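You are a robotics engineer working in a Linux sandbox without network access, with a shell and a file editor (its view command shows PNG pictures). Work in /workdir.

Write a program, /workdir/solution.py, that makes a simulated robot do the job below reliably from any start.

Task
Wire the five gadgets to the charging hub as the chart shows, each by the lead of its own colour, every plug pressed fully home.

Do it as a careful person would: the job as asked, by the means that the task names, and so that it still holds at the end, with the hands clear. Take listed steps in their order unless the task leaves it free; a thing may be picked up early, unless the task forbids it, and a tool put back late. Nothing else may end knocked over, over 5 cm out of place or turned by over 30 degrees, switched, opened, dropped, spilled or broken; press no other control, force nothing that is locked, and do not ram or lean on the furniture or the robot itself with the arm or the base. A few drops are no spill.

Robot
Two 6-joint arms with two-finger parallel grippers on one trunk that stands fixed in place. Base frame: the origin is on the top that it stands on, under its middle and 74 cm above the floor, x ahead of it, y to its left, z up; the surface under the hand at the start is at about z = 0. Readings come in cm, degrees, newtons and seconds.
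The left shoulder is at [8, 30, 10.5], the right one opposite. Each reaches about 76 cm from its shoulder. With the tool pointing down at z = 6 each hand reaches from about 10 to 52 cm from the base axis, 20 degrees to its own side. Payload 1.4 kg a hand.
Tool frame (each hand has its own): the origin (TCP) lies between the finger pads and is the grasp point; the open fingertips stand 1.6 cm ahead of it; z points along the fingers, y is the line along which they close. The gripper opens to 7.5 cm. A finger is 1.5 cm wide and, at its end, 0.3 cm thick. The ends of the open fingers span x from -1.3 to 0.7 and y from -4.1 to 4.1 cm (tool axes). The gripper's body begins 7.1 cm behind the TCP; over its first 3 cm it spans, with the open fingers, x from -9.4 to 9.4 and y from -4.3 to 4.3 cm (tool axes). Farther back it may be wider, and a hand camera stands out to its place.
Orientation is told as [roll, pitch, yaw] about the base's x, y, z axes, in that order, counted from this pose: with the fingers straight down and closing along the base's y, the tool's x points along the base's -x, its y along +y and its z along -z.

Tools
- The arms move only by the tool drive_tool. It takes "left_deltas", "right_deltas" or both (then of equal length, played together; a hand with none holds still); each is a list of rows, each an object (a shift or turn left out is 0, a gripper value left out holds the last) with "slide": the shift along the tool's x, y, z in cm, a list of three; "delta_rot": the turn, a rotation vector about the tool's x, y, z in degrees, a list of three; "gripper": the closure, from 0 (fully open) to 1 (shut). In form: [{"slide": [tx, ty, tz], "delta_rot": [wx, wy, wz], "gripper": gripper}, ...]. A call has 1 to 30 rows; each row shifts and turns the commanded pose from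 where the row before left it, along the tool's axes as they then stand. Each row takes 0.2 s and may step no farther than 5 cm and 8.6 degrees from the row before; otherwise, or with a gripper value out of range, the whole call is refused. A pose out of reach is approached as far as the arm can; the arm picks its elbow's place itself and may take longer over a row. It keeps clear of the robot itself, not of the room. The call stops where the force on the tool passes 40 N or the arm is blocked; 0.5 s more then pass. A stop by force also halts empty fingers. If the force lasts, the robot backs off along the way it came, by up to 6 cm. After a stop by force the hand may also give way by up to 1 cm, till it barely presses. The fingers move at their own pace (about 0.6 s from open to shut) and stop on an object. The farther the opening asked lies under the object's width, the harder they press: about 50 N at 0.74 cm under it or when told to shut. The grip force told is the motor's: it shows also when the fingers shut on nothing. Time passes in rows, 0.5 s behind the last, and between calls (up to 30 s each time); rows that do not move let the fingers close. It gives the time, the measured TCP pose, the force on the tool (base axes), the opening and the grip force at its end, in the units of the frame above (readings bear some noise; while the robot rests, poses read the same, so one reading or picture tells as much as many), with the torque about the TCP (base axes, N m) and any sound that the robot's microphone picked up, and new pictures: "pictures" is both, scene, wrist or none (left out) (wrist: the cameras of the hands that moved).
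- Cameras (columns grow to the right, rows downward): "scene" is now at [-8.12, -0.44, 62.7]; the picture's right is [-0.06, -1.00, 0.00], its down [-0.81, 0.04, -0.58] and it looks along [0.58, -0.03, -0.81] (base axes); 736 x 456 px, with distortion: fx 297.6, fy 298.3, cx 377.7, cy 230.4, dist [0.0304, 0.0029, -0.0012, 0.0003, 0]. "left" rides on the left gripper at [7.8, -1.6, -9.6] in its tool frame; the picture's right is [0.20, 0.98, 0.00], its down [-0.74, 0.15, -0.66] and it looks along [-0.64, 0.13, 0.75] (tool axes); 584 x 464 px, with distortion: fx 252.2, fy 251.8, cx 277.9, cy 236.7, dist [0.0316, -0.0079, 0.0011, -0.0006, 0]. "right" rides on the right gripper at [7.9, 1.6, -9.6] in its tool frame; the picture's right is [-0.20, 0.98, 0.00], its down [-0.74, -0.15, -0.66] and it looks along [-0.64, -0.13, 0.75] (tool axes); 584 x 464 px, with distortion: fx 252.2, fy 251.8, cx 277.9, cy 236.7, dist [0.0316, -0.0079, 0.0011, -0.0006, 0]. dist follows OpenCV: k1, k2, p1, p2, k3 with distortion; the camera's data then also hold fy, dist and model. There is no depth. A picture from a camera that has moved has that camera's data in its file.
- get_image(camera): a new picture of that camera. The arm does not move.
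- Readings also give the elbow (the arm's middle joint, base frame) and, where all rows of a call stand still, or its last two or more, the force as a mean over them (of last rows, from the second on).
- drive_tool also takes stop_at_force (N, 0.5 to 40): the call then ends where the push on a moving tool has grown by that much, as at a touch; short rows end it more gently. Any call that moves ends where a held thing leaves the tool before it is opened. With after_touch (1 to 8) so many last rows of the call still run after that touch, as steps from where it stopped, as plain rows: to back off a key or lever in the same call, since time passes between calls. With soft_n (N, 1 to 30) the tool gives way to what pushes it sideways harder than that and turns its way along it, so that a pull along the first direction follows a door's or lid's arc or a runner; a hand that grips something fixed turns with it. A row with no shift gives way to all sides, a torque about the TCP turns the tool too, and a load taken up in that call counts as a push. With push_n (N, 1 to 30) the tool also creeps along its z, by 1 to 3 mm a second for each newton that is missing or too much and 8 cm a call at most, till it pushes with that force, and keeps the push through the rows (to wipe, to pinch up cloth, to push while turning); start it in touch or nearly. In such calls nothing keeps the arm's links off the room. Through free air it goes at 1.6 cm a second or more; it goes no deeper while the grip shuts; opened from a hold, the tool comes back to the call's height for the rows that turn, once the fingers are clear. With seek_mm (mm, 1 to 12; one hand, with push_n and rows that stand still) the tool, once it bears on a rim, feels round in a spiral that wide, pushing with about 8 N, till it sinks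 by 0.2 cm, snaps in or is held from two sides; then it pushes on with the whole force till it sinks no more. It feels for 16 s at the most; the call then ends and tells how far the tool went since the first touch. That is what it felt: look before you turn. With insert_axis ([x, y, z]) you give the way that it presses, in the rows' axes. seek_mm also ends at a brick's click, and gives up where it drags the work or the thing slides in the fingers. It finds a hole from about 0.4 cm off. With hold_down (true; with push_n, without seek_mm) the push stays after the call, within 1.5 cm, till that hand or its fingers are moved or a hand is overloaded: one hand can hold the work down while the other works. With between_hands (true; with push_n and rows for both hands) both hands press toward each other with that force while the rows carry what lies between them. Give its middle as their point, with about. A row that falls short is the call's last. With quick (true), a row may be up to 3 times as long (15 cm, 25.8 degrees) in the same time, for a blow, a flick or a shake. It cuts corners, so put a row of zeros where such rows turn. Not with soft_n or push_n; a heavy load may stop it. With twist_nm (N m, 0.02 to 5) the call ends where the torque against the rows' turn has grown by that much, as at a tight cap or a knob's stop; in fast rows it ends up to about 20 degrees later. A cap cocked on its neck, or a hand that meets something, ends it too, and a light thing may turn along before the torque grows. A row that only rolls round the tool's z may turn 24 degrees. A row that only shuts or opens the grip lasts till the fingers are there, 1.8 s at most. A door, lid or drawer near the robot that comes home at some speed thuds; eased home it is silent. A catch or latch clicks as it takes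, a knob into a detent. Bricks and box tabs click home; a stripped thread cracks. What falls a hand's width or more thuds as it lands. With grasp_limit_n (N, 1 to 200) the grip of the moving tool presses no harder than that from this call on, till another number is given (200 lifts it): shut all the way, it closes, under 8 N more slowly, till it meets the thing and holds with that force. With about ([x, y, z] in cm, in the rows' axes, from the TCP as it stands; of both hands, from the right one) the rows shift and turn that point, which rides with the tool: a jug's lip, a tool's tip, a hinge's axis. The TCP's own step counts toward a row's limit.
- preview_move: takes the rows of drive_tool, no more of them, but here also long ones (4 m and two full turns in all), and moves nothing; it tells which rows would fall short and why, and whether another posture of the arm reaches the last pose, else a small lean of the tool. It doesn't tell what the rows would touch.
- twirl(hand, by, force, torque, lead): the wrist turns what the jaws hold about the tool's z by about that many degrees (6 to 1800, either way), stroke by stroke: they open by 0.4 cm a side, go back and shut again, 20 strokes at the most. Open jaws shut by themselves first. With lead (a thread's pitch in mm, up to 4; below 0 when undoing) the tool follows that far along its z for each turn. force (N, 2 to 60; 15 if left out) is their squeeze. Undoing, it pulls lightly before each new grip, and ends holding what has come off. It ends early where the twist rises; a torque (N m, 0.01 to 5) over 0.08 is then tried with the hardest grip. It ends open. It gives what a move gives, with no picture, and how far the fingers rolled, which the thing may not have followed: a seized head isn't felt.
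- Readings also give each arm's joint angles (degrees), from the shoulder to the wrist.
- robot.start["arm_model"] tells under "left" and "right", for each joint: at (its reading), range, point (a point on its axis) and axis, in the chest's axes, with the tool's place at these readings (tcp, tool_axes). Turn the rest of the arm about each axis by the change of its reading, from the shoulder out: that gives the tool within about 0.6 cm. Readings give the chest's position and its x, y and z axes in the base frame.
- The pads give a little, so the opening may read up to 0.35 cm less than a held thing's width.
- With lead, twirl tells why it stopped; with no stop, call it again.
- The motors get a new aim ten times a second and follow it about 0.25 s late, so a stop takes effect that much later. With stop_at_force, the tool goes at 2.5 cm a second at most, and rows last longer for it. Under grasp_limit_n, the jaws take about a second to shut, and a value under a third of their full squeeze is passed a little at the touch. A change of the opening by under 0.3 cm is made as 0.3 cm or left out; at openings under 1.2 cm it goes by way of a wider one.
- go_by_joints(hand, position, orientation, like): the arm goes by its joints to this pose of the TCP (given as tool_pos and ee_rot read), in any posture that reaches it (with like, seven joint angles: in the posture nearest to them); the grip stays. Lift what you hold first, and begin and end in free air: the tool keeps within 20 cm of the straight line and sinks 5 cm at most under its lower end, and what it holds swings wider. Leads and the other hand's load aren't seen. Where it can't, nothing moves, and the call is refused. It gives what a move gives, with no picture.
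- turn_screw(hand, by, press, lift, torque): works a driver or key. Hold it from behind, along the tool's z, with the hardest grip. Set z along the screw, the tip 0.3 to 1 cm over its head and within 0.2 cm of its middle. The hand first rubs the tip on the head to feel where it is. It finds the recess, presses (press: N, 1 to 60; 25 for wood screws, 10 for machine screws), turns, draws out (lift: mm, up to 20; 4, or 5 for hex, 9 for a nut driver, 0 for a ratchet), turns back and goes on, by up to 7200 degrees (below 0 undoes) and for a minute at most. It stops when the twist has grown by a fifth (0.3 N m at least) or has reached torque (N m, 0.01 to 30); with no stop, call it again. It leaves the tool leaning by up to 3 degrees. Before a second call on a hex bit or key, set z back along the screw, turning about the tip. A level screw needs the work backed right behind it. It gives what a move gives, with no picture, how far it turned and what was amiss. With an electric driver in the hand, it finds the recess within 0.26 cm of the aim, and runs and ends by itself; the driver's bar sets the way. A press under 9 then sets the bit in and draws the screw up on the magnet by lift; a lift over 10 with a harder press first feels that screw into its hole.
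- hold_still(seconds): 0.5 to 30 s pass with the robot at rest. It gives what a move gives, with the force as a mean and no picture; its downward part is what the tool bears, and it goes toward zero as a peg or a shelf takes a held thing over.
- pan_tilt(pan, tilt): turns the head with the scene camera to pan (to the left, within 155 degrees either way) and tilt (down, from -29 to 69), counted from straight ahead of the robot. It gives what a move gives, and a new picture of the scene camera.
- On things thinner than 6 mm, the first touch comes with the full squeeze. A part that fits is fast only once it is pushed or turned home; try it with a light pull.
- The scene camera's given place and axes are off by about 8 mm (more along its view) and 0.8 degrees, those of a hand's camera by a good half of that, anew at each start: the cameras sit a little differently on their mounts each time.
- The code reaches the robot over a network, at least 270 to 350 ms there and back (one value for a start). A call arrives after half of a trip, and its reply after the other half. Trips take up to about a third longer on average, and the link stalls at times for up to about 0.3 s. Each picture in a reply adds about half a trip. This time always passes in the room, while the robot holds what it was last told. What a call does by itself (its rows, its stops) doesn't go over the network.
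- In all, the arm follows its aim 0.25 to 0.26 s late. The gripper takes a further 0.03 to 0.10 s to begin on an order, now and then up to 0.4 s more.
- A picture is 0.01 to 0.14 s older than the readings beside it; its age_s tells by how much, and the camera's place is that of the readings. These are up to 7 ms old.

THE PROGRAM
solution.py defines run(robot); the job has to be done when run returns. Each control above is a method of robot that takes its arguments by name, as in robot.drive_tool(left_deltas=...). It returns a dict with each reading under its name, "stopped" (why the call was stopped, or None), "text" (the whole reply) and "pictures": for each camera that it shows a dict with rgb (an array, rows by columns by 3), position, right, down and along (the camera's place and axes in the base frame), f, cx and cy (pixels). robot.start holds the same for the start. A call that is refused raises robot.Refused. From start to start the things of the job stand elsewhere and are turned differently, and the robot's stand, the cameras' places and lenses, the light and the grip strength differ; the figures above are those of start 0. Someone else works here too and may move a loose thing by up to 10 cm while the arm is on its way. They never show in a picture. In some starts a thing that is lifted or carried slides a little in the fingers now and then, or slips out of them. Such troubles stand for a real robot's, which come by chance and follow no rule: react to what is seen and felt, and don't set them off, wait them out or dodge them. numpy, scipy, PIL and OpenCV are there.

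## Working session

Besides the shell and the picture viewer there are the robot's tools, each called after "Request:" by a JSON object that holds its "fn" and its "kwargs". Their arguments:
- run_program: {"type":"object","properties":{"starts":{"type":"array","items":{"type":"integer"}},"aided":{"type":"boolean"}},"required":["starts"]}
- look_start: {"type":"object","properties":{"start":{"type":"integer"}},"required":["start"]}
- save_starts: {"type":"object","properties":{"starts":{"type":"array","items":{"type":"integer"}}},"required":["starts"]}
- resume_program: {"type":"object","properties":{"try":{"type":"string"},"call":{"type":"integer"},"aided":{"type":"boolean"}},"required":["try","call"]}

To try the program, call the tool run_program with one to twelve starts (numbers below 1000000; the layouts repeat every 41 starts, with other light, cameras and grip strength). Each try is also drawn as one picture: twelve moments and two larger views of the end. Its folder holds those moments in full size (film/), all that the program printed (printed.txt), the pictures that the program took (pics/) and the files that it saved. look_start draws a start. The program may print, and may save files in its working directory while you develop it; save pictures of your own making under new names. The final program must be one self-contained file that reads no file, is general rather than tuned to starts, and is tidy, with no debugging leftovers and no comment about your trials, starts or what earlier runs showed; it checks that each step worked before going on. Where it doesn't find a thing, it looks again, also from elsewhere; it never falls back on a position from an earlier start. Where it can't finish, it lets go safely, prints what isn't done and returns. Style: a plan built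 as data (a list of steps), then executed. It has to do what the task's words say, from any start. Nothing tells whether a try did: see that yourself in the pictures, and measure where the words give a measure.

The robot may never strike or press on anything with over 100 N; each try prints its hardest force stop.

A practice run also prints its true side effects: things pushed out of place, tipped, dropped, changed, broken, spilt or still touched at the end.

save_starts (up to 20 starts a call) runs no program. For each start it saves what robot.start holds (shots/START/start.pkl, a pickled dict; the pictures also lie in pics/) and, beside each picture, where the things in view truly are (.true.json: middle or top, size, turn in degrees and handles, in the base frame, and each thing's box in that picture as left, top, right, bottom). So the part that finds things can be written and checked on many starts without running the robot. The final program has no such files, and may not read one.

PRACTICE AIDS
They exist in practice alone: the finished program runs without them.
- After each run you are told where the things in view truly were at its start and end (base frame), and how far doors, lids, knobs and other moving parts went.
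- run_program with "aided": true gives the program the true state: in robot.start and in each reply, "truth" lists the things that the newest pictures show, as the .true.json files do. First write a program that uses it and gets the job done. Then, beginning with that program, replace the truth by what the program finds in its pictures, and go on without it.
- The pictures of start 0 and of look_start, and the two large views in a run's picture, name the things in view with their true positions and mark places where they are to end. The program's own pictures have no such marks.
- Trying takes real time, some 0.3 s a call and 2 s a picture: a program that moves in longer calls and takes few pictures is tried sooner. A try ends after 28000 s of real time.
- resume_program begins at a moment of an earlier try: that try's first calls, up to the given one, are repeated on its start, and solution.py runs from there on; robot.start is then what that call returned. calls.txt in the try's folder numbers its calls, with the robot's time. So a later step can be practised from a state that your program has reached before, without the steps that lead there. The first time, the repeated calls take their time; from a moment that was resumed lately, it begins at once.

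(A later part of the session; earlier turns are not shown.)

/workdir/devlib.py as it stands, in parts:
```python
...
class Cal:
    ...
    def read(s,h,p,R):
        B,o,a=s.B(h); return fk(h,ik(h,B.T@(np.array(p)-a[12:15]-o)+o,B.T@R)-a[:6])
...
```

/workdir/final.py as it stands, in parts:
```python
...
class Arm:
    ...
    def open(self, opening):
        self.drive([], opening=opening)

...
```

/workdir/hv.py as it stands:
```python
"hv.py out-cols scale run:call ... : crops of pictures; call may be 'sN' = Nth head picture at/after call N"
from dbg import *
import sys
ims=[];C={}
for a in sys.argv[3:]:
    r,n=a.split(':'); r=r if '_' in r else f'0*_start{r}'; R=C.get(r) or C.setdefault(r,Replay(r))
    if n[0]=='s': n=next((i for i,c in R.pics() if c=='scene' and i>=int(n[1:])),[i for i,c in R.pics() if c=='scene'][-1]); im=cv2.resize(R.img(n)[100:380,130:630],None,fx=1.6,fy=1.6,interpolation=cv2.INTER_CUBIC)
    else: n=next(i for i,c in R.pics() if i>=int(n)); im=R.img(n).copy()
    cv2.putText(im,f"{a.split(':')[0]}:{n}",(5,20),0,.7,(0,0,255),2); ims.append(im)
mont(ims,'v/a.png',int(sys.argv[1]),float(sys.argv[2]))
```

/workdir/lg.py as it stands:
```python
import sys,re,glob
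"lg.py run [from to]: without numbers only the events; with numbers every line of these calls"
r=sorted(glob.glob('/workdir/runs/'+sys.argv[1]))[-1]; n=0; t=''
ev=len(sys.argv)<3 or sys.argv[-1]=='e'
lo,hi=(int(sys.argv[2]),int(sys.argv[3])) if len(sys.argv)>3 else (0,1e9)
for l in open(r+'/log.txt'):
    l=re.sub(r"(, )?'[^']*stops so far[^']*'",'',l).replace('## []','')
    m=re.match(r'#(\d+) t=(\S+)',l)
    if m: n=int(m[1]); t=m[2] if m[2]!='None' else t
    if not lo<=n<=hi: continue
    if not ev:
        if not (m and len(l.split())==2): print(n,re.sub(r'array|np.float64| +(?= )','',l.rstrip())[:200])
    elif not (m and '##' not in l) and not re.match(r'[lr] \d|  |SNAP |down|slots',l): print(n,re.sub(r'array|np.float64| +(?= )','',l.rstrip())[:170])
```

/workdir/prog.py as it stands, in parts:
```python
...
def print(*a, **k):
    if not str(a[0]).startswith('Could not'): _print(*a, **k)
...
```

```bash
cd /workdir && for s in 393 400 383 407 403; do echo "== $s"; python3 lg.py 054_start$s | grep -E "^[0-9]+ (TROUBLE|LAY|TUG|RELAY|STRETCH|DRAW|AGAIN|TAKE|PUSH|LIFT|STATE)|width 0\.[89]" | cut -c1-130; done
```

```text
== 393
42 PUSH red [41.32 22.57 12.19] [48.49 22.13 0. ] left
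48 PUSH yellow [ 44.76 -32.51 5.14] [ 47.39 -32.76 0. ] right
57 PUSH green [ 43.08 -44.78 16.65] [ 47.09 -45.66 0. ] right
83 PUSH blue [46.24 10.6 0. ] [47.24 10.6 0. ] left
109 PUSH white [ 44.24 -21.8 0. ] [ 48.24 -21.8 0. ] right
119 STATE green [ 33.64 -13.8 72.75] True 0.17 False True [ 29.59 -12.1 68.39]
119 LAY green gadget [ 19.33 -37.34 117.15] right 0 {'gadget': ([ 35.41, -38.66, 50.99]), 'hub': ([ 32.27, -35.58, 46.64])} 4.9615
136 STATE green [ 32.71 -36.51 56.21] True 0.14 False True [ 29.01 -33.14 53.77]
136 TAKE green gadget [ 32.71 -36.51 56.21] right
181 TAKE green hub [ 29.76 -32.5 44.32] right
204 STATE blue [31.96 14.13 87.9 ] True 0.13 False False [27.56 14.21 88.78]
204 TAKE blue gadget [31.96 14.13 87.9 ] right
227 TAKE blue hub [31.02 21.34 60.66] left
250 STATE yellow [ 26.91 -30.24 55.54] True 0.56 False True [ 18.75 -27.8 64.54]
250 LAY yellow gadget [ 12.97 -52.97 157.54] right 0 {'gadget': ([ 35.75, -25.96, 60. ]), 'hub': ([ 31.93, -23.76, 60. ])} 4.29149
266 STATE yellow [ 36.89 -26.95 53.62] True 0.16 False True [ 30.6 -23.82 54.88]
266 TAKE yellow gadget [ 36.89 -26.95 53.62] right
288 TAKE yellow hub [ 31.09 -23.43 51.54] right
309 STATE white [ 20.18 -8.03 113.6 ] True 0.09 False True [ 16.31 -9.89 111.5 ]
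309 LAY white gadget [ 24.59 -25.93 182.6 ] right 0 {'gadget': ([ 37.56, -23.55, 32.47]), 'hub': ([ 35.12, -20.01, 30.36])} 7.3562
316 TROUBLE the right arm stopped: stopped in row 12 (right hand): the held thing left the tool; the commanded pose is now the mea
323 STATE white [ 25.02 -16.9 91.52] True 0.61 False True [ 22.97 -19.95 94.9 ]
323 LAY white gadget [ 27.77 -31.09 375.62] right 0 {'gadget': ([25.63, -7.22, 21.6 ]), 'hub': ([22.06, -6.34, 24.98])} 4.31800431
340 STATE white [20.48 -2.23 45.81] True 0.09 False False [24.15 -6.96 18.24]
340 TAKE white gadget [20.48 -2.23 45.81] right
347 width 0.82 1.4
354 STATE white [20.44 -2.23 40.99] False 0.11 False False [24.09 -6.95 17.15]
354 LAY white gadget [ 16.24 -15.9 184.99] right 0 {'gadget': ([ 37.9 , -23.34, 45. ]), 'hub': ([ 34.78, -20.23, 45. ])} 7.5895522
360 TROUBLE the fingers have not closed on the white cord alone
366 STATE white [20.75 -1.53 34.9 ] False 0.1 False False [24.09 -7.12 12.26]
366 LAY white gadget [ 15.61 -14.38 195.1 ] right 0 {'gadget': ([ 37.44, -23.69, 30. ]), 'hub': ([ 35.24, -19.88, 30. ])} 7.285230
372 TROUBLE the fingers have not closed on the white cord alone
378 STATE white [20.9 -1.35 29.23] True 0.11 False False [23.97 -7.22 9.98]
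378 TAKE white gadget [20.9 -1.35 29.23] right
383 width 0.82 1.4
390 STATE white [20.83 -0.98 32.05] False 0.11 False False [23.89 -7.26 8.01]
390 LAY white gadget [ 14.79 -13.4 197.05] right 0 {'gadget': ([ 37.44, -23.69, 30. ]), 'hub': ([ 35.24, -19.88, 30. ])} 7.2863745
396 TROUBLE the fingers have not closed on the white cord alone
402 STATE white [23.62 -7.42 0.48] True 0.1 True False [21.01 -0.74 24.68]
402 LAY white hub [ 13.17 -12.17 183.68] right 0 {'hub': ([ 35.24, -20.7 , 30. ]), 'gadget': ([ 37.44, -24.51, 30. ])} 1.737952456
409 TROUBLE the fingers have not closed on the white cord alone
415 STATE white [23.26 -7.56 -7.22] True 0.09 False True [21.41 -0.45 18.4 ]
415 LAY white hub [ 12.64 -11.09 182.8 ] right 0 {'hub': ([ 35.24, -20.7 , 30. ]), 'gadget': ([ 37.44, -24.51, 30. ])} 1.738013321
433 STATE white [ 35.03 -26.48 35.48] True 0.11 False True [ 35. -21.84 26.21]
433 TAKE white hub [ 35.03 -26.48 35.48] right
468 RELAY white gadget [ 36.02 -21.08 -86.72] [ 35.34 -24.08 15. ] right [-1.99 0. 1.74] [ 0.34 0. -0.94]
482 TAKE white gadget [ 35.51 -24.68 -13.99] right
513 STATE red [ 11.96 19.71 126.35] False 0.07 False False [ 8.46 17.08 126.18]
513 LAY red gadget [ 25.68 -1. 212.15] left 0 {'gadget': ([35.33, 28.49, 42.33]), 'hub': ([32.35, 31.71, 42.15])} 3.73614783149962
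533 STATE red [36.61 26.38 41.5 ] True 0.09 False False [33.2 30.52 30.41]
533 TAKE red gadget [36.61 26.38 41.5 ] left
555 TAKE red hub [33.64 31.37 30.35] left
== 400
44 PUSH blue [46.33 21.78 10.38] [47.14 21.25 0. ] left
50 PUSH red [43.18 34.71 10.19] [48.39 34.34 0. ] left
55 PUSH green [ 42.98 -34.25 11.52] [ 46.99 -34.86 0. ] right
69 STATE white [ 37.06 14.21 120.46] False 0.11 True False [ 33.14 12.45 120.39]
69 LAY white gadget [ 39.48 -3.41 151.06] left 20 {'gadget': ([36.95, -6.67, 25.81]), 'hub': ([35.52, -2.61, 25.74])} 5.9352792543
85 STATE white [37.81 -5.98 17.41] True 0.09 False False [34.9 -0.09 24.87]
85 TAKE white gadget [37.81 -5.98 17.41] right
107 TAKE white hub [35.3 0.59 45.3 ] right
130 STATE green [30.67 -9.74 57.29] True 0.86 False True [ 34.33 -12.26 56.54]
130 TAKE green gadget [30.67 -9.74 57.29] right
132 TROUBLE a cord lies over or against the green plug
138 STATE green [30.67 -9.75 57.2 ] False 0.87 False True [ 34.31 -12.26 57.1 ]
138 TUG green gadget [30.67 -9.75 57.2 ] [ 27.85 -14.12 417.2 ] [ 2.43 -13.79 0. ] right [ 0. 0. -1.]
153 STATE green [ 34.26 -12.31 59.51] True 0.11 False True [ 35.59 -26.88 -4.24]
153 TAKE green gadget [ 34.26 -12.31 59.51] right
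175 TAKE green hub [ 39.03 -30.7 44.21] right
206 STATE blue [32.23 26.38 89.31] False 0.1 False False [27.78 26.41 90.94]
206 RELAY blue gadget [32.23 26.38 89.31] [35.24 32.38 60. ] left [-1.99 0. 1.74] [ 0.34 0. -0.94]
221 STATE blue [35.08 32.05 63.05] True 0.12 False False [27.83 26.42 84.48]
221 TAKE blue gadget [35.08 32.05 63.05] left
243 TAKE blue hub [27.93 26.35 68.71] right
267 STATE red [ 36.85 33.55 116.62] False 0.1 False True [ 24.37 37.16 125.92]
267 RELAY red gadget [ 36.85 33.55 116.62] [35.24 6.55 30. ] left [-0.71 -0. 1.74] [-0.34 0. -0.94]
284 STATE red [ 31.02 2.31 140.57] False 0.07 False True [ 28.57 29.52 106.23]
284 RELAY red gadget [ 31.02 2.31 140.57] [32.24 38.31 75. ] left [-1.3 -0. 1.6] [ 0. 0. -1.]
300 STATE red [33.4 35.43 41.11] True 0.11 False True [ 25.68 33.56 109.39]
300 LAY red gadget [ 41.82 17.69 378.91] left 42 {'gadget': ([ 33.14, 23.71, 420. ]), 'hub': ([ 29.33, 25.91, 420. ])} 8.889308742
310 TROUBLE the left arm stopped: it fell short
317 STATE red [26.21 24.91 28.22] False 0.1 False False [18.18 24.45 72.63]
317 LAY red gadget [ 20.58 1.88 178.82] left 0 {'gadget': ([30.64, 31.21, 60. ]), 'hub': ([26.83, 33.41, 60. ])} 4.054535337244586
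333 STATE red [29.87 27.63 9.09] False 0.14 True False [27.35 31.44 55.08]
333 LAY red gadget [ 15.59 10.83 136.59] left 0 {'gadget': ([33.14, 23.71, 60. ]), 'hub': ([29.33, 25.91, 60. ])} 3.84912026953006
351 TAKE red gadget [31.25 20.7 8.97] left
374 TAKE red hub [26.52 34.78 75.31] left
399 STATE yellow [ 23.82 -15.04 110.92] True 0.09 False False [ 19.93 -17.29 108.33]
399 TAKE yellow gadget [ 23.82 -15.04 110.92] right
425 TAKE yellow hub [ 19.96 -17.22 111.41] right
== 383
42 PUSH yellow [ 46.77 -32.44 7.55] [ 47.3 -32.81 0. ] right
48 PUSH green [ 45.82 -46.04 -0.96] [ 47. -45.97 0. ] right
57 TUG blue hub [ 44.16 26.02 620.57] [ 44.16 26.02 620.57] [-13.16 4.79 0. ] left [ 0. 0. -1.]
90 PUSH red [47.4 20.33 0. ] [48.4 20.33 0. ] left
116 PUSH blue [46.15 10.53 0. ] [47.15 10.53 0. ] left
125 TUG green hub [ 43.63 -24.63 468.09] [ 37.75 -34.61 423.09] [-14. 0. 0.] right [ 0.67 0. -0.74]
155 PUSH white [ 47.15 -21.87 0. ] [ 48.15 -21.87 0. ] right
165 STATE green [ 40.52 -25.82 78.82] False 0.79 False True [ 38.12 -23.92 86.6 ]
165 LAY green gadget [ 20.95 -41.04 182.32] right 0 {'gadget': ([ 37.35, -40.48, 30. ]), 'hub': ([ 35.15, -36.67, 30. ])} 3.303405
181 STATE green [ 36.07 -42.88 65.77] False 0.41 False True [ 33.35 -40.56 78.34]
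181 LAY green gadget [ 11.98 -52.53 105.37] right 0 {'gadget': ([ 36.91, -47.7 , 38.1 ]), 'hub': ([ 35.58, -44.39, 50.67])} 14.966
197 TAKE green gadget [ 36.18 -45.69 49.58] right
220 TAKE green hub [ 35.85 -41.59 61.7 ] right
243 LAY blue gadget [ 27.27 22.72 354.92] left 0 {'gadget': ([ 36.82, 15.72, 375. ]), 'hub': ([ 35.68, 19.97, 375. ])} 2.123937268
249 TROUBLE the fingers have not closed on the blue cord alone
255 STATE blue [35.6 37.07 75.72] True 1.0 False False [34.61 38.37 61.06]
255 LAY blue gadget [ 25.75 22.83 136.62] left 0 {'gadget': ([37.35, 15.92, 30. ]), 'hub': ([35.15, 19.73, 30. ])} 2.7243511042552
271 STATE blue [37.81 15.33 19.65] True 0.11 False True [33.33 21.88 43.91]
271 TAKE blue gadget [37.81 15.33 19.65] left
297 TAKE blue hub [33.69 22.07 41.63] left
319 STATE yellow [ 25.26 -25.63 72.8 ] True 0.47 False True [ 17.31 -25.71 85.93]
319 LAY yellow gadget [ 16.41 -50.85 182.3 ] right 0 {'gadget': ([ 35.66, -25.85, 60. ]), 'hub': ([ 31.84, -23.65, 60. ])} 4.28407
335 STATE yellow [ 36.25 -26.69 54.99] True 0.13 False True [ 30.87 -23.67 62.3 ]
335 TAKE yellow gadget [ 36.25 -26.69 54.99] right
357 TAKE yellow hub [ 31.28 -23.47 55.04] right
381 STATE white [24.73 -3.22 60.24] True 0.11 False False [20.7 -1.12 65.49]
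381 TAKE white gadget [24.73 -3.22 60.24] right
405 TAKE white hub [ 21.31 -2.57 112.55] right
427 STATE red [ 16.29 14.12 123.74] False 0.12 False True [ 17.75 23.35 135.76]
427 LAY red gadget [ 36.83 5.99 387.44] left 42 {'gadget': ([ 32.81, 13.6 , 405. ]), 'hub': ([ 29.69, 16.71, 405. ])} 10.377595313
445 STATE red [26.52 18.31 45.82] True 0.12 False True [37.43 6.26 -5.24]
445 LAY red gadget [ 13.5 -2.26 326.02] right 20 {'gadget': ([ 34.85, 25.76, 390. ]), 'hub': ([ 32.65, 29.57, 390. ])} 5.843208788
463 TAKE red gadget [32.84 27.65 21.02] left
487 TAKE red hub [39.61 24.76 62.41] right
489 TROUBLE the red plug lies otherwise than it seemed
495 RELAY red hub [39.42 24.79 90.33] [35.25 21.79 30. ] right [-2.65 0.26 1.75] [ 0.67 -0.12 -0.73]
512 TAKE red hub [35.9 22.87 58.24] right
== 407
44 PUSH red [ 43.03 73.19 -13.19] [48.55 73.4 0. ] left
50 PUSH white [42.61 28.36 -1.91] [48.3 28.31 0. ] left
55 PUSH yellow [45.7 17.97 -1.27] [47.45 18.03 0. ] left
73 TROUBLE the left arm stopped: stopped in row 3 (left hand): the held thing left the tool; the commanded pose is now the measure
96 PUSH blue [46.3 60.71 0. ] [47.3 60.71 0. ] left
122 PUSH green [46.15 4.21 0. ] [47.15 4.21 0. ] left
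132 STATE green [36.51 27.67 59.84] True 0.11 False True [32.46 29.96 64. ]
132 LAY green gadget [ 20.62 4.87 122.84] right 0 {'gadget': ([37.52, 9.55, 27.92]), 'hub': ([35.29, 13.64, 32.09])} 3.46065414140
150 STATE green [33.93 12.71 19.06] True 0.11 False True [31.98 17.93 39.31]
150 TAKE green gadget [33.93 12.71 19.06] left
174 TAKE green hub [32.06 17.8 34.77] left
198 STATE white [ 35.97 41.74 102.47] False 0.6 False True [ 31.62 40.46 107.2 ]
198 LAY white gadget [ 25.62 27.13 110.27] left 0 {'gadget': ([36.94, 45.79, 9.76]), 'hub': ([35.87, 50.19, 14.5 ])} 3.42671287107
217 STATE white [35.15 43.81 -0.12] True 0.11 False True [37.18 53.33 15. ]
217 TAKE white gadget [35.15 43.81 -0.12] left
244 TAKE white hub [36.38 50.31 91.42] left
268 STATE blue [32.13 70.55 89.06] True 0.1 False False [27.55 70.63 95.73]
268 LAY blue gadget [ 29.77 52.48 171.26] left 0 {'gadget': ([31.1 , 47.57, 73.68]), 'hub': ([26.71, 48.86, 80.34])} 3.96801265956
286 STATE blue [31.74 46.66 74.42] True 0.1 False True [25.87 48.76 80.71]
286 TAKE blue gadget [31.74 46.66 74.42] left
308 TROUBLE the blue plug does not go into the battery pack
315 STATE blue [36.44 61.38 31.41] True 0.08 False False [ 16.97 63.44 121.58]
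315 LAY blue gadget [ 25.7 46.51 183.21] left 0 {'gadget': ([30.46, 66.69, 45. ]), 'hub': ([27.35, 69.8 , 45. ])} 3.18857578422832
331 STATE blue [30.66 65.01 31.63] True 0.11 False False [26.02 71.06 44.69]
331 TAKE blue gadget [30.66 65.01 31.63] left
355 TAKE blue hub [25.66 72.16 80.35] left
378 STATE yellow [27.46 14.95 92.67] False 0.6 False True [25.98 19.51 60.19]
378 LAY yellow gadget [ 15.52 -5.33 137.97] left 0 {'gadget': ([37.5 , 23.54, 30. ]), 'hub': ([35.3 , 27.35, 30. ])} 2.82489225409
396 STATE yellow [38.01 20.07 28.75] True 0.09 False True [37.1 23.67 12.63]
396 TAKE yellow gadget [38.01 20.07 28.75] left
419 TAKE yellow hub [37.56 23.99 11.95] left
442 STATE red [14.36 73.56 70.64] True 0.08 False False None
442 TAKE red gadget [14.36 73.56 70.64] left
463 TUG red hub [ 10.67 73.61 486.11] [ 13.8 69.46 495.11] [13.16 -4.79 0. ] left [ 0. 0. -1.]
479 TAKE red hub [ 20.48 69.94 139.85] left
== 403
44 PUSH white [ 41.68 -12.04 -5.78] [ 48.29 -11.81 0. ] right
50 PUSH yellow [ 43.41 -23.2 -12.93] [ 47.44 -22.56 0. ] right
70 TROUBLE the left arm stopped: stopped in row 11 (left hand): the held thing left the tool; the commanded pose is now the measur
93 PUSH blue [46.29 20.61 0. ] [47.29 20.61 0. ] left
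118 PUSH green [ 46.14 -35.3 0. ] [ 47.14 -35.3 0. ] right
128 STATE green [38.01 1.75 59.78] True 0.1 False False [33.79 3.65 67.5 ]
128 TAKE green gadget [38.01 1.75 59.78] right
151 TAKE green hub [33.8 3.62 69.78] right
174 STATE red [35.98 40.65 61.54] True 0.11 False True [31.76 42.51 70.67]
174 TAKE red gadget [35.98 40.65 61.54] left
198 TAKE red hub [32.08 42.65 60.42] left
225 STATE blue [ 26.99 30.66 102.52] False 0.23 False False [ 22.69 29.78 102.26]
225 LAY blue gadget [ 27.95 12.5 165.82] left 0 {'gadget': ([35.4 , 33.95, 44.5 ]), 'hub': ([32.38, 37.13, 44.24])} 6.179145090468
242 STATE blue [34.93 33.12 48.46] True 0.08 False False [31.06 38.31 55.13]
242 TAKE blue gadget [34.93 33.12 48.46] left
267 TAKE blue hub [31.16 38.16 60.36] left
290 STATE white [ 24.18 10.83 100.01] True 0.13 False False [ 19.78 9.84 100.77]
290 TAKE white gadget [ 24.18 10.83 100.01] right
318 TROUBLE the white plug does not go into the wifi router
325 STATE white [ 38.05 -12.01 5.1 ] True 0.12 False True [22.03 6.8 89.27]
325 LAY white gadget [ 19.31 -11.38 113.7 ] right 0 {'gadget': ([31.39, 0.93, -0. ]), 'hub': ([31.39, 5.33, -0. ])} 2.248048817937
340 STATE white [31.61 1.19 -0.69] True 0.08 False False [30.19 8.19 -0.02]
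340 TAKE white gadget [31.61 1.19 -0.69] right
362 TAKE white hub [30.32 8.63 78.17] right
386 STATE yellow [ 18.06 -13.93 87.41] False 0.09 False False [ 14.43 -15.28 100.62]
386 LAY yellow gadget [ 22.87 -39.39 199.31] right 0 {'gadget': ([ 33.3 , -16.51, 57. ]), 'hub': ([ 29.49, -15.85, 70.21])} 4.4469
402 STATE yellow [ 35.85 -17.15 69.82] True 0.08 False True [ 28.42 -15.58 70.86]
402 TAKE yellow gadget [ 35.85 -17.15 69.82] right
426 TAKE yellow hub [ 28.71 -15.49 68.45] right
```

```bash
cd /workdir && python3 lg.py 054_start393 354 409 | grep -E "cord|down|width|LAY|raise" | cut -c1-150; echo; python3 lg.py 054_start407 66 75 | cut -c1-150;  echo; python3 lg.py 054_start403 64 72 | cut -c1-150; echo; python3 lg.py 054_start407 292 308 | grep -v "^[0-9]* [lr] " | cut -c1-150; echo; python3 lg.py 054_start403 297 318 | grep -v "^[0-9]* [lr] "| cut -c1-150; echo; python3 lg.py 054_start400 301 311 | cut -c1-150; python3 hv.py 3 0.7 054_start393:s354 054_start393:356 054_start393:392 054_start400:s206 054_start400:s267 054_start400:s300
```

```text
354 LAY white gadget [ 16.24 -15.9 184.99] right 0 {'gadget': ([ 37.9 , -23.34, 45. ]), 'hub': ([ 34.78, -20.23, 45. ])} 7.589552273420178
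356 cord [-0.14 0.74 0.2 ] -0.7 0.0 1.0 0.0
358 down [0.03 0.09 0.2 ] [ 0.9 -0.9 8.7]
359 width 0.26 0.4
360 cord held 0.19 0.0
360  raise the fingers have not closed on the white cord alone
360 TROUBLE the fingers have not closed on the white cord alone
366 LAY white gadget [ 15.61 -14.38 195.1 ] right 0 {'gadget': ([ 37.44, -23.69, 30. ]), 'hub': ([ 35.24, -19.88, 30. ])} 7.2852300426326515
368 cord [-0.18 0.43 0.2 ] -0.4 0.0 1.0 0.0
370 down [0.01 0.01 0.22] [ 2.2 -1.1 7.9]
371 width 0.36 0.4
372 cord held 0.36 0.0
372  raise the fingers have not closed on the white cord alone
372 TROUBLE the fingers have not closed on the white cord alone
382 down [-0.03 -0. 0.02] [-2.9 -3. 8.2]
383 width 0.82 1.4
390 LAY white gadget [ 14.79 -13.4 197.05] right 0 {'gadget': ([ 37.44, -23.69, 30. ]), 'hub': ([ 35.24, -19.88, 30. ])} 7.286374501246873
392 cord [-0.23 0.76 0. ] -0.8 0.0 1.0 0.0
394 down [0.16 0.05 0.26] [ 0.7 -0.3 7.4]
395 width 0.19 0.4
396 cord held 0.19 0.1
396  raise the fingers have not closed on the white cord alone
396 TROUBLE the fingers have not closed on the white cord alone
402 LAY white hub [ 13.17 -12.17 183.68] right 0 {'hub': ([ 35.24, -20.7 , 30. ]), 'gadget': ([ 37.44, -24.51, 30. ])} 1.7379524567045097
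404 cord [-0.03 0.4 0. ] -0.4 0.0 1.0 0.01
407 down [0.02 0.08 0.22] [ 0. -0.9 7. ]
408 width 0.36 0.4
409 cord held 0.36 0.0
409  raise the fingers have not closed on the white cord alone
409 TROUBLE the fingers have not closed on the white cord alone

66 #66 t=185.6 left
66 l 12 [34.87 59.83 15.85] [ 0.1 -0.5 0.3 -0.2 0.4 0.1] [1.2 1.5 1.1] 7.5
66 check_gadget blue [-0.04 0.07] 0.94 21402
67 l 4 [38.31 59.54 14.28] [-0.4 0.7 0.7 -0.9 -0.6 -0.6] [ 0.3 -0.6 0.8] 7.5
68 l 1 [38.46 59.47 14.13] [-0.3 -0. 0.5 -0.4 -0.5 -0.1] [0. 1.6 0.2] 7.5
69 l 4 [41.16 59.15 12.98] [-0.3 0.8 -0.5 -0.6 -0.3 -0.4] [-1.4 -0.7 1.1] 7.5
70 l 1 [41.17 59.19 12.91] [-0.3 0.7 -0.5 -0.5 -0.2 -0.3] [-2.4 -2.3 0.9] 5.49
70 gadget width 5.49 [0.01 0.07 0.01]
71 l 6 [40.81 58.9 13.2 ] [-0.1 -2.4 -2.2 -2.6 2.5 -0.8] [-0.5 -2. -7.9] 5.49
71 weight 5.136203442877524 [-0.34 -0.22 0.3 ]
72 l 3 [40.85 58.95 13.35] [ 0. -2.9 -2.7 -5. 3.5 -1. ] [-0.8 -0.2 -9.6] 5.49
72 weight 7.986832114668489 [-0.31 -0.18 0.45]
73 #73 t=197.4 ## ['stopped in row 3 (left hand): the held thing left the tool; the commanded pose is now the measured one']
73 l 3 [42.72 59.89 20.44] [ 0.1 -0.4 0.3 -0.5 0.7 -0.4] [1. 0.4 1.3] 0.0
73  raise the left arm stopped: stopped in row 3 (left hand): the held thing left the tool; the commanded pose is now the measured one
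73 TROUBLE the left arm stopped: stopped in row 3 (left hand): the held thing left the tool; the commanded pose is now the measured one
74 l 9 [42.85 60.16 14.11] [-0.3 1.5 1.1 0.3 -0.4 -0.1] [-1. 0.4 3.3] 0.0
75 l 1 [43.02 60.24 14.27] [-0.2 1.4 1.1 1.2 -0.4 0. ] [0. 0.6 3.4] 1.6

64 l 1 [37.75 19.59 14.17] [ 0.1 0.2 -0.2 -0.4 0.3 0.4] [-1.5 1.3 -1.1] 7.5
65 l 4 [40.21 20.74 12.83] [ 0.3 0.5 0.5 -0.6 0.1 0.1] [0. 0. 2.2] 7.5
66 l 1 [40.23 20.82 12.84] [ 0.2 0.5 0.5 -0.6 0.2 0.2] [-1.9 0.1 2.4] 5.49
66 gadget width 5.49 [ 0.01 0. -0.06]
67 l 6 [39.73 20.9 13.08] [ 0. -2.1 -2.7 -2.7 -2.6 0.4] [ 0.4 0. -8.6] 5.49
67 weight 5.1657652026947165 [-0.49 0.08 0.18]
68 l 3 [39.68 20.95 13.18] [ 0. -2.5 -3.1 -5.7 -3.6 0.7] [-0.3 -0.3 -9. ] 5.49
68 weight 8.560500474235816 [-0.54 0.14 0.28]
69 l 4 [40.21 20.74 14.45] [ 0. -2.5 -3.3 -6.8 -4.6 0.2] [-0.4 -0.2 -9.8] 5.49
69 weight 9.590827437174472 [-0.01 -0.08 1.55]
70 #70 t=182.1 ## ['stopped in row 11 (left hand): the held thing left the tool; the commanded pose is now the measured one']
70 l 12 [47.68 20.03 21.99] [ 2.4 0.5 -1.2 -2.3 5.8 2.8] [ 0.7 -1.3 -2.2] 0.0
70  raise the left arm stopped: stopped in row 11 (left hand): the held thing left the tool; the commanded pose is now the measured one
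70 TROUBLE the left arm stopped: stopped in row 11 (left hand): the held thing left the tool; the commanded pose is now the measured one
71 l 11 [47.99 19.88 13.86] [ 0.1 0.9 0.9 0.7 0. -0.1] [-0.3 0.3 2.5] 0.0
72 l 1 [48.06 19.83 14.01] [ 0. 0.9 0.9 1.1 -0.4 -0.2] [-1.2 -0.9 3.8] 1.59

292 width 1.29 1.4
293 #293 t=761.7 left
293 face [-0.05 0.28 0.16] 0.74 [-5.96 0.02 5.39]
294 #294 t=764.2 left
294 held [0.04 0.32] 0.77 0.89
295 #295 t=767.4 left
295 face [0.2 0. 0.19] 0.54 [-1.53 0.04 -0.07]
298 #298 t=772.4 left
298 face [ 0.11 -0.17 0.22] 0.45 [ 0.07 -0.06 0.8 ]
298 touch [ 0.07 -0.06 0.8 ] [-2.8 -1. 0.7]
299 spiral [0. 0.] [0. 0.] [0.03 0.02 0.16] [-2.2 0.7 -0.4]
300 spiral [0. 0.] [0.02 0.13] [0.02 0.01 0.02] [-2.4 -0.7 0. ]
301 spiral [ 0. -0.3] [0.03 0.14] [-0.02 0.08 0.01] [-2.8 -0.8 0.4]
302 press 11 [0.21 0.04 0.15] [-11.9 -1. 2.4] False
303 press 17 [0.34 0.01 0.19] [-18.2 -2.4 1.2] False
304 press 28 [ 0.59 -0.09 0.24] [-27.5 1.2 3. ] False
305 press 28 [ 0.56 -0.12 0.26] [-28.5 -0.2 4.5] False
306 eased [-0.05 0.1 -0.01] [-1. 1.5 0.3]
307 pulled 0 [-0.83 0.06 -0.3 ] [1.8 1.9 0.3]
308  raise the blue plug does not go into the battery pack
308 TROUBLE the blue plug does not go into the battery pack

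297 #297 t=776.6 right
297 face [ 0.24 -0.29 -0. ] 0.62 [-5.85 -0.08 5.27]
298 #298 t=779.3 right
298 held [0.08 0.12] 0.6 0.95
299 #299 t=782.5 right
299 face [-0.03 0.37 0.08] 0.5 [-1.52 0.08 0.21]
302 #302 t=787.3 right
302 face [ 0.12 -0.28 0.09] 0.41 [0.31 0.11 0.88]
302 touch [0.31 0.11 0.88] [-5. -2.2 -1.4]
303 spiral [0. 0.] [0. 0.] [-0.01 -0.12 -0.05] [-2.6 -0.2 0.8]
304 spiral [0. 0.] [-0.09 -0.04] [-0.04 -0.13 -0.09] [-1.8 1. -0.7]
305 spiral [ 0. -0.3] [-0.19 -0.11] [-0. -0.1 -0.18] [-4.3 -0.9 -0.7]
306 spiral [0. 0.3] [-0.27 -0.01] [-0.01 0.08 0.05] [-3.1 -0.3 -0.1]
307 spiral [0.3 0. ] [-0.2 -0.21] [0.01 0.21 0.09] [-2.8 0.3 -0.3]
308 spiral [-0.3 0. ] [-0.27 -0.14] [ 0.01 -0.16 -0. ] [-2.1 -0.6 -1.2]
309 spiral [ 0. -0.6] [-0.16 -0.14] [-0.03 -0.1 -0.25] [-3.2 -1.1 1.1]
310 spiral [0. 0.6] [-0.24 0.14] [-0.02 -0.01 0.2 ] [-2. -0.5 0. ]
311 spiral [0. 0.] [-0.25 -0.19] [0.03 0.02 0.11] [-2.4 -0.8 -0.7]
312 press 11 [ 0.21 -0.1 0.27] [-13.5 -1. 2.1] False
313 press 17 [ 0.37 -0.17 0.38] [-18.3 -1.6 2.2] False
314 press 24.3 [ 0.52 -0.32 0.42] [-26.6 -2.5 0.6] False
315 press 24.3 [ 0.55 -0.25 0.49] [-25.8 -2.1 2.6] False
316 eased [0.02 0.05 0.15] [-0.7 1.1 0.3]
317 pulled 0 [-0.46 0.26 0.64] [ 1.8 0.6 -0.7]
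318  raise the white plug does not go into the wifi router
318 TROUBLE the white plug does not go into the wifi router

301 l 10 [32.64 30.19 30.04] [-0.3 0.5 0.3 0.5 0. 0.1] [-0.9 -0.8 -1.7] 3.0
302 #302 t=794.9 left
302 l 12 [40.59 17.2 8.2 ] [-0. 0.6 0.6 -0.4 -0.4 -0.8] [0.1 1.9 0.1] 2.0
302 cord [-1.4 -0.17 1.59] 0.3 -0.2 1.0 0.0
303 l 3 [39.24 17.19 3.23] [-0.4 0.5 0.7 -0.6 -0.8 -0.5] [ 0.5 -0.4 0.8] 2.0
304 l 3 [39.06 17.28 1.36] [-0.3 0.8 0.7 -1.1 -0.4 -0.2] [-1.4 0.5 4.1] 2.0
305 l 1 [39.13 17.28 1.38] [-0.1 1.3 0.9 -1.4 0.7 -0.3] [-2.1 0.8 7. ] 1.99
305 down [-0.07 0.18 -0.28] [-2.1 0.8 7. ]
306 l 1 [39.16 17.19 1.39] [-0.2 1.4 0.8 -1.1 0.3 -0.3] [-0.9 -0.7 4. ] 0.32
306 width 0.32 0.4
307 l 4 [39.25 17.13 2.62] [ 0.1 -0.7 -0.6 0.3 0.4 -0.4] [-0.3 0. -1.9] 0.32
307 cord held 0.32 7.1
308 l 30 [34.15 23.97 29.31] [ 0.5 -0.5 0.1 -0.3 0.4 0.6] [ 1.3 -1.6 2.3] 0.32
309 l 30 [19.32 6.5 6.43] [-0.2 0.6 0.5 -0.7 -0.3 -0. ] [1.2 0.8 0.6] 0.32
310 #310 t=818.0 ## ["left hand out of reach, approached as far as the arm can: row 4 (row 4: the arm would meet the robot's body; short by 0.5 cm and
310 l 4 [17.78 3.75 2.77] [-0.6 1.6 -0.7 -1.2 -0.6 -0.5] [ 0.9 3.4 -0.6] 0.32
310  raise the left arm stopped: it fell short
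310 TROUBLE the left arm stopped: it fell short
311 #311 t=819.1 ## ["left hand out of reach, approached as far as the arm can: row 1 (row 1: the arm would meet the robot's body; short by 0.9 cm and
311 l 2 [17.78 3.76 2.73] [ 0. 2.2 2.8 -4.3 -0.1 -0.1] [-0.1 1.5 -0.3] 0.32
311  raise the left arm stopped: it fell short
```

View /workdir/v/a.png

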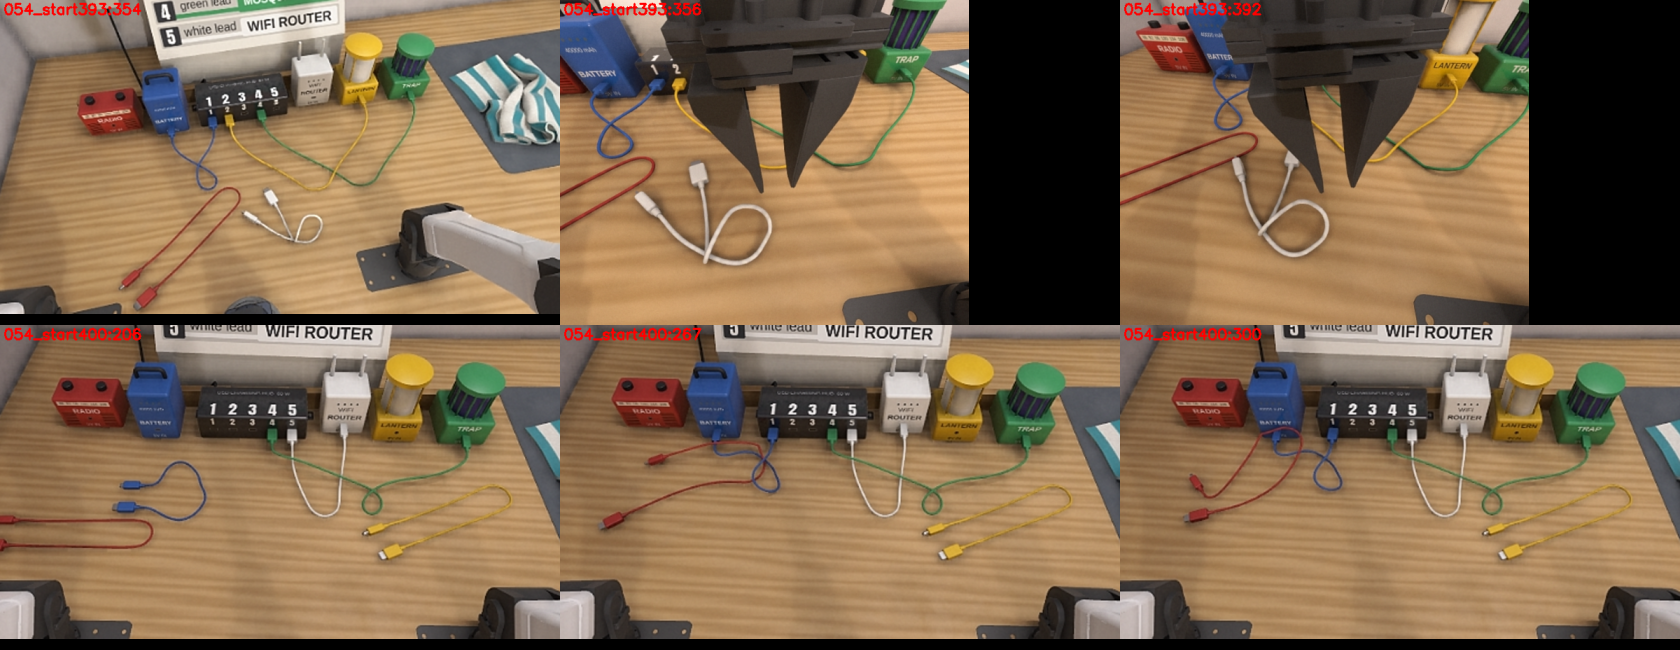

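```bash
cd /workdir && cat parts/p5_motion.py | sed -n 60,298p
```

```text
def joint_line(start, goal, step=3.0):
    count = int(abs(goal - start).max() / step) + 1
    return [start + (goal - start) * k / count for k in range(1, count + 1)]


class Arm:
    """One arm.  Its soft joints trail the command, so it is told a learned lead beyond each goal."""

    def __init__(self, station, hand):
        self.station, self.hand = station, hand
        self.model = ArmModel(hand, station.reply)
        self.told = self.q
        self.lead = {1: FRICTION.copy(), -1: -FRICTION}
        self.parked = False
        self.trail = []  # the joint commands since it was last parked, the latest first
        self.shyness = 0.0  # a further gap to the robot's body, which grows whenever the robot balks at a move
        self.rest_height = 0.0  # the height of the TCP at which what it holds stands on the table

    @property
    def q(self):
        return read_joints(self.station.reply, self.hand)

    @property
    def pose(self):
        return self.model.tool(self.q)

    @property
    def opening(self):
        return self.station.reply[self.hand + "_width"]

    @property
    def squeezes(self):
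        return self.station.reply[self.hand + "_gripper_force"] > 1.5
  #DEV
    @property  #DEV
    def force(self):  #DEV
        return np.array(self.station.reply[self.hand + "_wrist_force"])  #DEV

    @property
    def middle_lead(self):
        return (self.lead[1] + self.lead[-1]) / 2

    def solids(self, q, opening):
        """Convex solids that cover the arm in a picture."""
        corners, axes = self.model.links(q)
        tcp = corners[-1] + axes @ TCP_FROM_WRIST
        hand = [(FINGER[:, :3] + [0, opening / 2, 0]) * [1, side, 1] for side in (1, -1)] + [block(-9.4, 0.9, 9.4, -10, -5.6)]
        return [tcp + part @ axes.T for part in hand] + [
            np.vstack([a + radius * BALL, b + radius * BALL])
            for a, b, radius in zip([corners[0] * [1, 1, 0], *corners], [*corners, tcp - 13 * axes[:, 2]], (5.5, 5.3, 6, 5, 5, 4))]

    def row(self, start, goal):
        """The row that leads from one joint command to another, and its size in cm."""
        (position, axes), (new_position, new_axes) = forward(self.hand, start), forward(self.hand, goal)
        slide, twist = axes.T @ (new_position - position), turn_vector(axes.T @ new_axes)
        return {"slide": slide.tolist(), "delta_rot": twist.tolist()}, max(np.linalg.norm(slide), np.linalg.norm(twist) / 1.72)

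    def rows_through(self, commands, step):
        """Rows of at most this step (or, for 0, one a command) through these joint commands, and the command after each."""
        fine = [self.told]
        for command in commands:
            single = not step and self.row(fine[-1], command)[1] < 4.95
            fine += [command] if single else joint_line(fine[-1], command, 0.3 * min(step, 3) or 2.5)
        rows, last = [], fine[0]
        for q, ahead in zip(fine[1:], [*fine[2:], None]):
            if ahead is None or self.row(last, ahead)[1] > step:
                rows.append((self.row(last, q)[0], q))
                last = q
        return rows

    def drive(self, commands, step=4.5, opening=None, still=0, look=False, **options):
        """Plays joint commands."""
        rows = self.rows_through(commands, step)
        rows += [({}, rows[-1][1] if rows else self.told)] * max(still + look, not rows)
        if opening is not None:
            rows[0] = {**rows[0][0], "gripper": float(np.clip(1 - opening / OPENING, 0, 1))}, rows[0][1]
        while rows:
            batch, rows = rows[:30], rows[30:]
            reply = self.station.call("drive_tool", **{self.hand + "_deltas": [row for row, _ in batch]},
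                                      pictures="wrist" if look and not rows else "none", **options)
            self.told = batch[-1][1]
            note(self.hand[0], len(batch), np.round(self.pose[0], 2), np.round(self.told - self.q, 1), self.force, self.opening)  #DEV
            if reply["stopped"] or "as far as the arm can" in reply["text"]:
                for arm in self.station.arms:
                    arm.told = arm.q
                self.shyness += 0.8 * ("meet the robot's body" in reply["text"] and self.shyness < 2)
                raise Trouble(f"the {self.hand} arm stopped: {reply['stopped'] or 'it fell short'}")
            self.trail[:0] = [command for _, command in batch[::-1]]

    def shut(self, opening=0.0):
        """Closes the fingers.  The readings afterwards tell what they hold, even if the touch was lost for a moment."""
        with contextlib.suppress(Trouble):
            self.drive([], opening=opening)
        self.rest_height = self.pose[0][2]

    def open(self, opening):
        self.drive([], opening=opening)

    def look(self):
        """What the hand's camera shows now, and the pixels that the hand itself hides."""
        pictures = self.station.reply.get("pictures") or {}
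        if self.hand not in pictures:
            pictures = self.station.robot.get_image(camera=self.hand)["pictures"]
        view = View(pictures[self.hand], self.model.camera(self.q))
        return view, covered(view, self.solids(self.q, self.opening)[:3], 3)

    def follow(self, path, push=None, **options):
        """Goes along a path of joint readings, with the lead that each joint's way of moving needs.

        The push is a force that the tool is to exert meanwhile, and the point of the tool where it acts.
        """
        commands, last, way = [], self.q, np.zeros(6)
        for q in path:
            way = np.where(abs(q - last) > 0.06, np.sign(q - last), way)
            last = np.where(abs(q - last) > 0.06, q, last)
            commands.append(q + self.lead[1] * (1 + way) / 2 + self.lead[-1] * (1 - way) / 2
                            + (self.model.lead_for_force(q, *push) if push else 0))
        self.drive(commands, **options)
        if not push:
            surprise = np.clip(path[-1] - self.q, -0.6, 0.6)
            for sign in (1, -1):
                self.lead[sign] = np.clip(self.lead[sign] + surprise * np.where(way == sign, 0.7, 0.3), -2.5, 2.5)

    def exerted(self, direction, point):
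        """The force along a direction that the joints' lag behind their command stands for."""
        unit = self.model.lead_for_force(self.q, direction, point)
        return (self.told - self.q - self.middle_lead) @ unit / (unit @ unit)

    def straight(self, goal, start=None, step=1.0):
        """The joint path of a straight move to a pose, or None if it leaves the arm's reach."""
        start = start or self.pose
        twist = turn_vector(start[1].T @ goal[1])
        count = int(max(np.linalg.norm(goal[0] - start[0]), np.linalg.norm(twist) / 3) / step) + 1
        path = [self.model.joints(start[0] + (goal[0] - start[0]) * k / count, start[1] @ turn(twist * k / count))
                for k in range(1, count + 1)]
        path = [q for k, q in enumerate(path, 1) if q is not None or 2 < k or k == count]  # it may begin at a joint's limit
        return None if any(q is None for q in path) else path

    def move(self, position, axes=None, **options):
        path = self.straight((position, self.pose[1] if axes is None else axes))
        if path is None:
            raise Trouble(f"the {self.hand} arm cannot reach that far")
        self.follow(path, **options)

    def settle(self, position, axes, within=0.08, **options):
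        """Moves to a pose and corrects what the friction leaves."""
        for _ in range(3):
            self.move(position, axes, **options)
            if np.linalg.norm(self.pose[0] - position) < within:
                break

    def is_clear(self, path, room, margin, opening=None):
        opening = self.opening if opening is None else opening
        return path is not None and all(room.clearance(self, q, opening) > margin for q in path[::-1])

    def route(self, start, goal, room, opening):
        """A joint path that keeps clear of the room: direct, by way of raised poses, or by a detour."""
        at_ends = min(room.clearance(self, q, opening) - 0.2 for q in (start, goal))

        def raised(q):
            position, axes = self.model.tool(q)
            lifts = [self.model.joints(position + rise * UP, axes) for rise in (14, 8, 4)]
            return [[]] + [[lift] for lift in lifts if lift is not None][:1] + [[np.r_[q[0], READY[1:]]]]

        detours = np.random.default_rng(0).uniform([-70, -35, 60, 30, -30, -60], [70, 20, 120, 80, 30, 60], (60, 1, 6))
        ways = [[start, *stops, goal] for stops in (*(a + b for a in raised(start) for b in raised(goal)), *detours)]
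        for margin, stops in itertools.product((1.5, 0.4), ways):
            path = [q for a, b in zip(stops, stops[1:]) for q in joint_line(a, b)]
            if self.is_clear(path, room, min(margin, at_ends), opening):
                return path
        raise Trouble(f"the {self.hand} arm has no free way")

    def level_route(self, start, goal, room, opening, rises):
        """A path of straight moves that keeps what the hand holds level and low, or None."""
        ends = [self.model.joints(*pose) for pose in (start, goal)]
        if any(q is None for q in ends):
            return None
        margin = min(0.6, *(room.clearance(self, q, opening) - 0.15 for q in ends))
        asides = [np.array([x, y, 0.0]) for x, y in ((0, 0), (-4, 0), (-9, 0), (-15, 0), (7, 0), (0, 7), (0, -7))]
        ways = [[start, (start[0] + a + rise * UP, start[1]), (goal[0] + b + rise * UP, goal[1]), goal]
                for rise in rises for a in asides for b in asides[:4]]
        for stops in sorted(ways, key=lambda way: sum(np.linalg.norm(b[0] - a[0]) for a, b in zip(way, way[1:]))):
            legs = [self.straight(b, a) for a, b in zip(stops, stops[1:])]
            if all(self.is_clear(leg, room, margin, opening) for leg in legs):
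                return sum(legs, [])
        return None

    def reaches(self, poses, room, margin, opening):
        joints = [self.model.joints(*pose) for pose in poses]
        return all(q is not None for q in joints) and self.is_clear(joints, room, margin, opening)

    def travel(self, goal, room, opening=None, **options):
        """Goes to these joint readings through free air."""
        if goal is None:
            raise Trouble(f"the {self.hand} arm cannot reach that far")
        self.station.other(self).park(room)
        if self.parked:
            self.parked = False
            self.drive([READY])
        self.follow(self.route(self.q, goal, room, max(self.opening, opening or 0)), opening=opening, **options)

    def let_go(self, room):
        position, axes = self.pose
        if self.squeezes:
            with contextlib.suppress(Trouble):
                self.move(position * [1, 1, 0] + self.rest_height * UP, axes, step=1.0)
        self.open(min(self.opening + 1.6, OPENING))
        position, axes = self.pose
        margin = min(0, room.clearance(self, self.q, self.opening)) - 0.1
        up, back = [7 * UP], [backed_off(self.pose, 7)[0] - position, -9 * axes[:, 2]]
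        for shift in (back + up if tilt_of(axes) > 48 else up + back) + [2 * UP - 6 * along(0)]:
            path = self.straight((position + shift, axes))
            if self.is_clear(path, room, margin):
                with contextlib.suppress(Trouble):
                    return self.follow(path, step=2.0)

    def fold(self):
        """Goes from near READY to PARKED.  The move by joints leaves the command exactly known again."""
        position, axes = forward(self.hand, READY)
        orientation = Rotation.from_matrix(axes @ DOWN).as_euler("xyz", degrees=True)
        self.station.call("go_by_joints", hand=self.hand, position=position.tolist(), orientation=orientation.tolist())
        self.told = READY
        self.drive([PARKED])
        self.parked, self.trail = True, []

    def way_home(self, room):
        """A joint path to READY.  Out of a tight corner it first leads back the way the arm came."""
        back = [self.q, *self.trail]
        for count in range(0, len(back), 10):
            with contextlib.suppress(Trouble):
                return back[1:count] + self.route(back[count], READY, room, self.opening)
        raise Trouble(f"the {self.hand} arm has no free way home")

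    def park(self, room):
        if not self.parked:
            self.drive(self.way_home(room))
            self.fold()
```

```bash
cd /workdir && cat > t_c.py <<'EOF'
import glob,re,collections
ok=0
for f in sorted(glob.glob('runs/0*_start*/log.txt')):
    if f[5:8] not in('041','049','054'): continue
    L=open(f).read().splitlines()
    for i,l in enumerate(L):
        m=re.match(r'cord held ([\d.]+) ([\d.-]+)',l)
        if m:
            if float(m[2])>1.5 and float(m[1])<.5: ok+=1; continue
            prev=[x for x in L[max(0,i-25):i] if re.match(r'cord \[|down|width|LAY|TUG',x)]
            print(f[5:-8],' | '.join(x[:48] for x in prev[-4:]),'|',l)
print(ok)
EOF
python3 t_c.py
```

```text
041_start289 LAY green gadget [ 30.62 -31.5  241.95] right 0  | cord [-0.72  0.67  1.2 ] -0.0 0.0 1.0 0.67 | down [0.74 0.76 1.28] [ 3.9  7.1 22.6] | width 7.44 0.4 | cord held 7.44 50.9
041_start289 LAY green gadget [ 34.49 -14.54 116.03] right 0  | cord [0. 0. 0.] -0.0 0.2 1.0 1.0 | down [-1.41 -1.21  1.64] [-1.8 -1.2 21.8] | width 7.5 0.4 | cord held 7.5 51.5
041_start289 LAY green hub [ 32.45 -27.51  99.24] right 0 {'h | cord [0.59 0.1  0.  ] -0.6 0.0 1.0 0.0 | down [-0.65 -0.18  1.45] [-3.9  2.5 23.1] | width 7.53 0.4 | cord held 7.53 52.0
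041_start289 LAY yellow gadget [ 31.4  -35.57 204.04] right 0 | cord [0. 0. 0.] -0.0 0.0 0.0 0.0 | down [0.7  0.   1.43] [-0.3  1.2 19.1] | width 7.53 0.4 | cord held 7.53 51.9
041_start289 LAY yellow gadget [ 32.22 -35.06 236.82] right 0 | cord [-2.76  2.71  4.39] -0.0 0.0 0.3 0.0 | down [-0.28 -0.47  0.06] [1.6 0.1 3. ] | width 7.53 0.4 | cord held 7.53 51.4
041_start289 LAY yellow gadget [ 32.49 -34.22 257.52] right 0 | cord [-3.54  3.37  5.58] -0.0 0.0 0.3 0.0 | down [ 0.02 -0.55  0.37] [1.  1.4 5.5] | width 7.53 0.4 | cord held 7.53 51.9
041_start289 LAY yellow gadget [ 30.2  -35.77 176.92] right 0 | cord [0. 0. 0.] -0.0 0.0 0.0 0.0 | down [ 0.68 -0.33  1.31] [ 2.2  0.7 20.7] | width 7.53 0.4 | cord held 7.53 52.1
041_start289 LAY yellow hub [ 29.27 -36.01 155.86] right 0 {' | cord [0. 0. 0.] -0.0 0.0 0.0 0.0 | down [ 0.06 -0.22  1.38] [-0.4 -3.3 19.1] | width 7.53 0.4 | cord held 7.53 51.0
041_start314 LAY white gadget [ 37.62  -7.76 227.84] right 0  | cord [-0.15  0.02  0.2 ] -0.0 0.0 1.0 0.92 | down [0.14 0.01 0.29] [-0.2  0.5  7.7] | width 0.26 0.4 | cord held 0.19 0.1
049_start330 LAY blue gadget [ 25.23  19.22 183.21] left 0 {' | cord [0. 0. 0.] -0.0 0.0 1.0 1.0 | down [ 0.02 -0.02  0.01] [ 1.  -0.8  9.8] | width 0.37 0.4 | cord held 0.37 1.3
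049_start330 LAY white gadget [ 38.22 -16.79 430.55] right 42 | cord [-0.3   0.12  0.4 ] -0.0 0.0 1.0 0.43 | down [0.32 0.34 0.81] [-3.8 -1.5  9.1] | width 0.37 0.4 | cord held 0.37 0.1
049_start345 TUG red hub [41.22 21.67 14.61] [ 23.41  14.6  3 | cord [0. 0. 0.] -0.0 -0.2 1.0 1.0 | down [-0.05  0.03 -0.18] [ 0.  -0.6  7.3] | width 0.36 0.4 | cord held 0.48 0.2
049_start355 TUG green hub [ 36.73 -34.35 -38.32] [ 33.55 -30 | cord [-0.27  0.19  0.4 ] -0.0 0.2 0.53 0.45 | down [0.22 0.06 0.03] [-1.1 -0.1  5.6] | width 0.22 0.4 | cord held 0.2 0.1
049_start355 TUG green hub [ 23.15  10.4  431.46] [ 21.57   5 | cord [0. 0. 0.] -0.0 -0.2 1.0 1.0 | down [ 0.02  0.05 -0.14] [0.5 0.7 7.8] | width 0.9 0.4 | cord held 0.9 35.8
054_start383 LAY blue gadget [ 27.27  22.72 354.92] left 0 {' | cord [-0.24 -0.26  0.4 ] -0.1 0.2 1.0 0.32 | down [-0.08  0.01  0.13] [1.2 0.2 6.9] | width 0.35 0.4 | cord held 0.32 0.0
054_start393 LAY white gadget [ 16.24 -15.9  184.99] right 0  | cord [-0.14  0.74  0.2 ] -0.7 0.0 1.0 0.0 | down [0.03 0.09 0.2 ] [ 0.9 -0.9  8.7] | width 0.26 0.4 | cord held 0.19 0.0
054_start393 LAY white gadget [ 15.61 -14.38 195.1 ] right 0  | cord [-0.18  0.43  0.2 ] -0.4 0.0 1.0 0.0 | down [0.01 0.01 0.22] [ 2.2 -1.1  7.9] | width 0.36 0.4 | cord held 0.36 0.0
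054_start393 LAY white gadget [ 14.79 -13.4  197.05] right 0  | cord [-0.23  0.76  0.  ] -0.8 0.0 1.0 0.0 | down [0.16 0.05 0.26] [ 0.7 -0.3  7.4] | width 0.19 0.4 | cord held 0.19 0.1
054_start393 LAY white hub [ 13.17 -12.17 183.68] right 0 {'h | cord [-0.03  0.4   0.  ] -0.4 0.0 1.0 0.01 | down [0.02 0.08 0.22] [ 0.  -0.9  7. ] | width 0.36 0.4 | cord held 0.36 0.0
197
```

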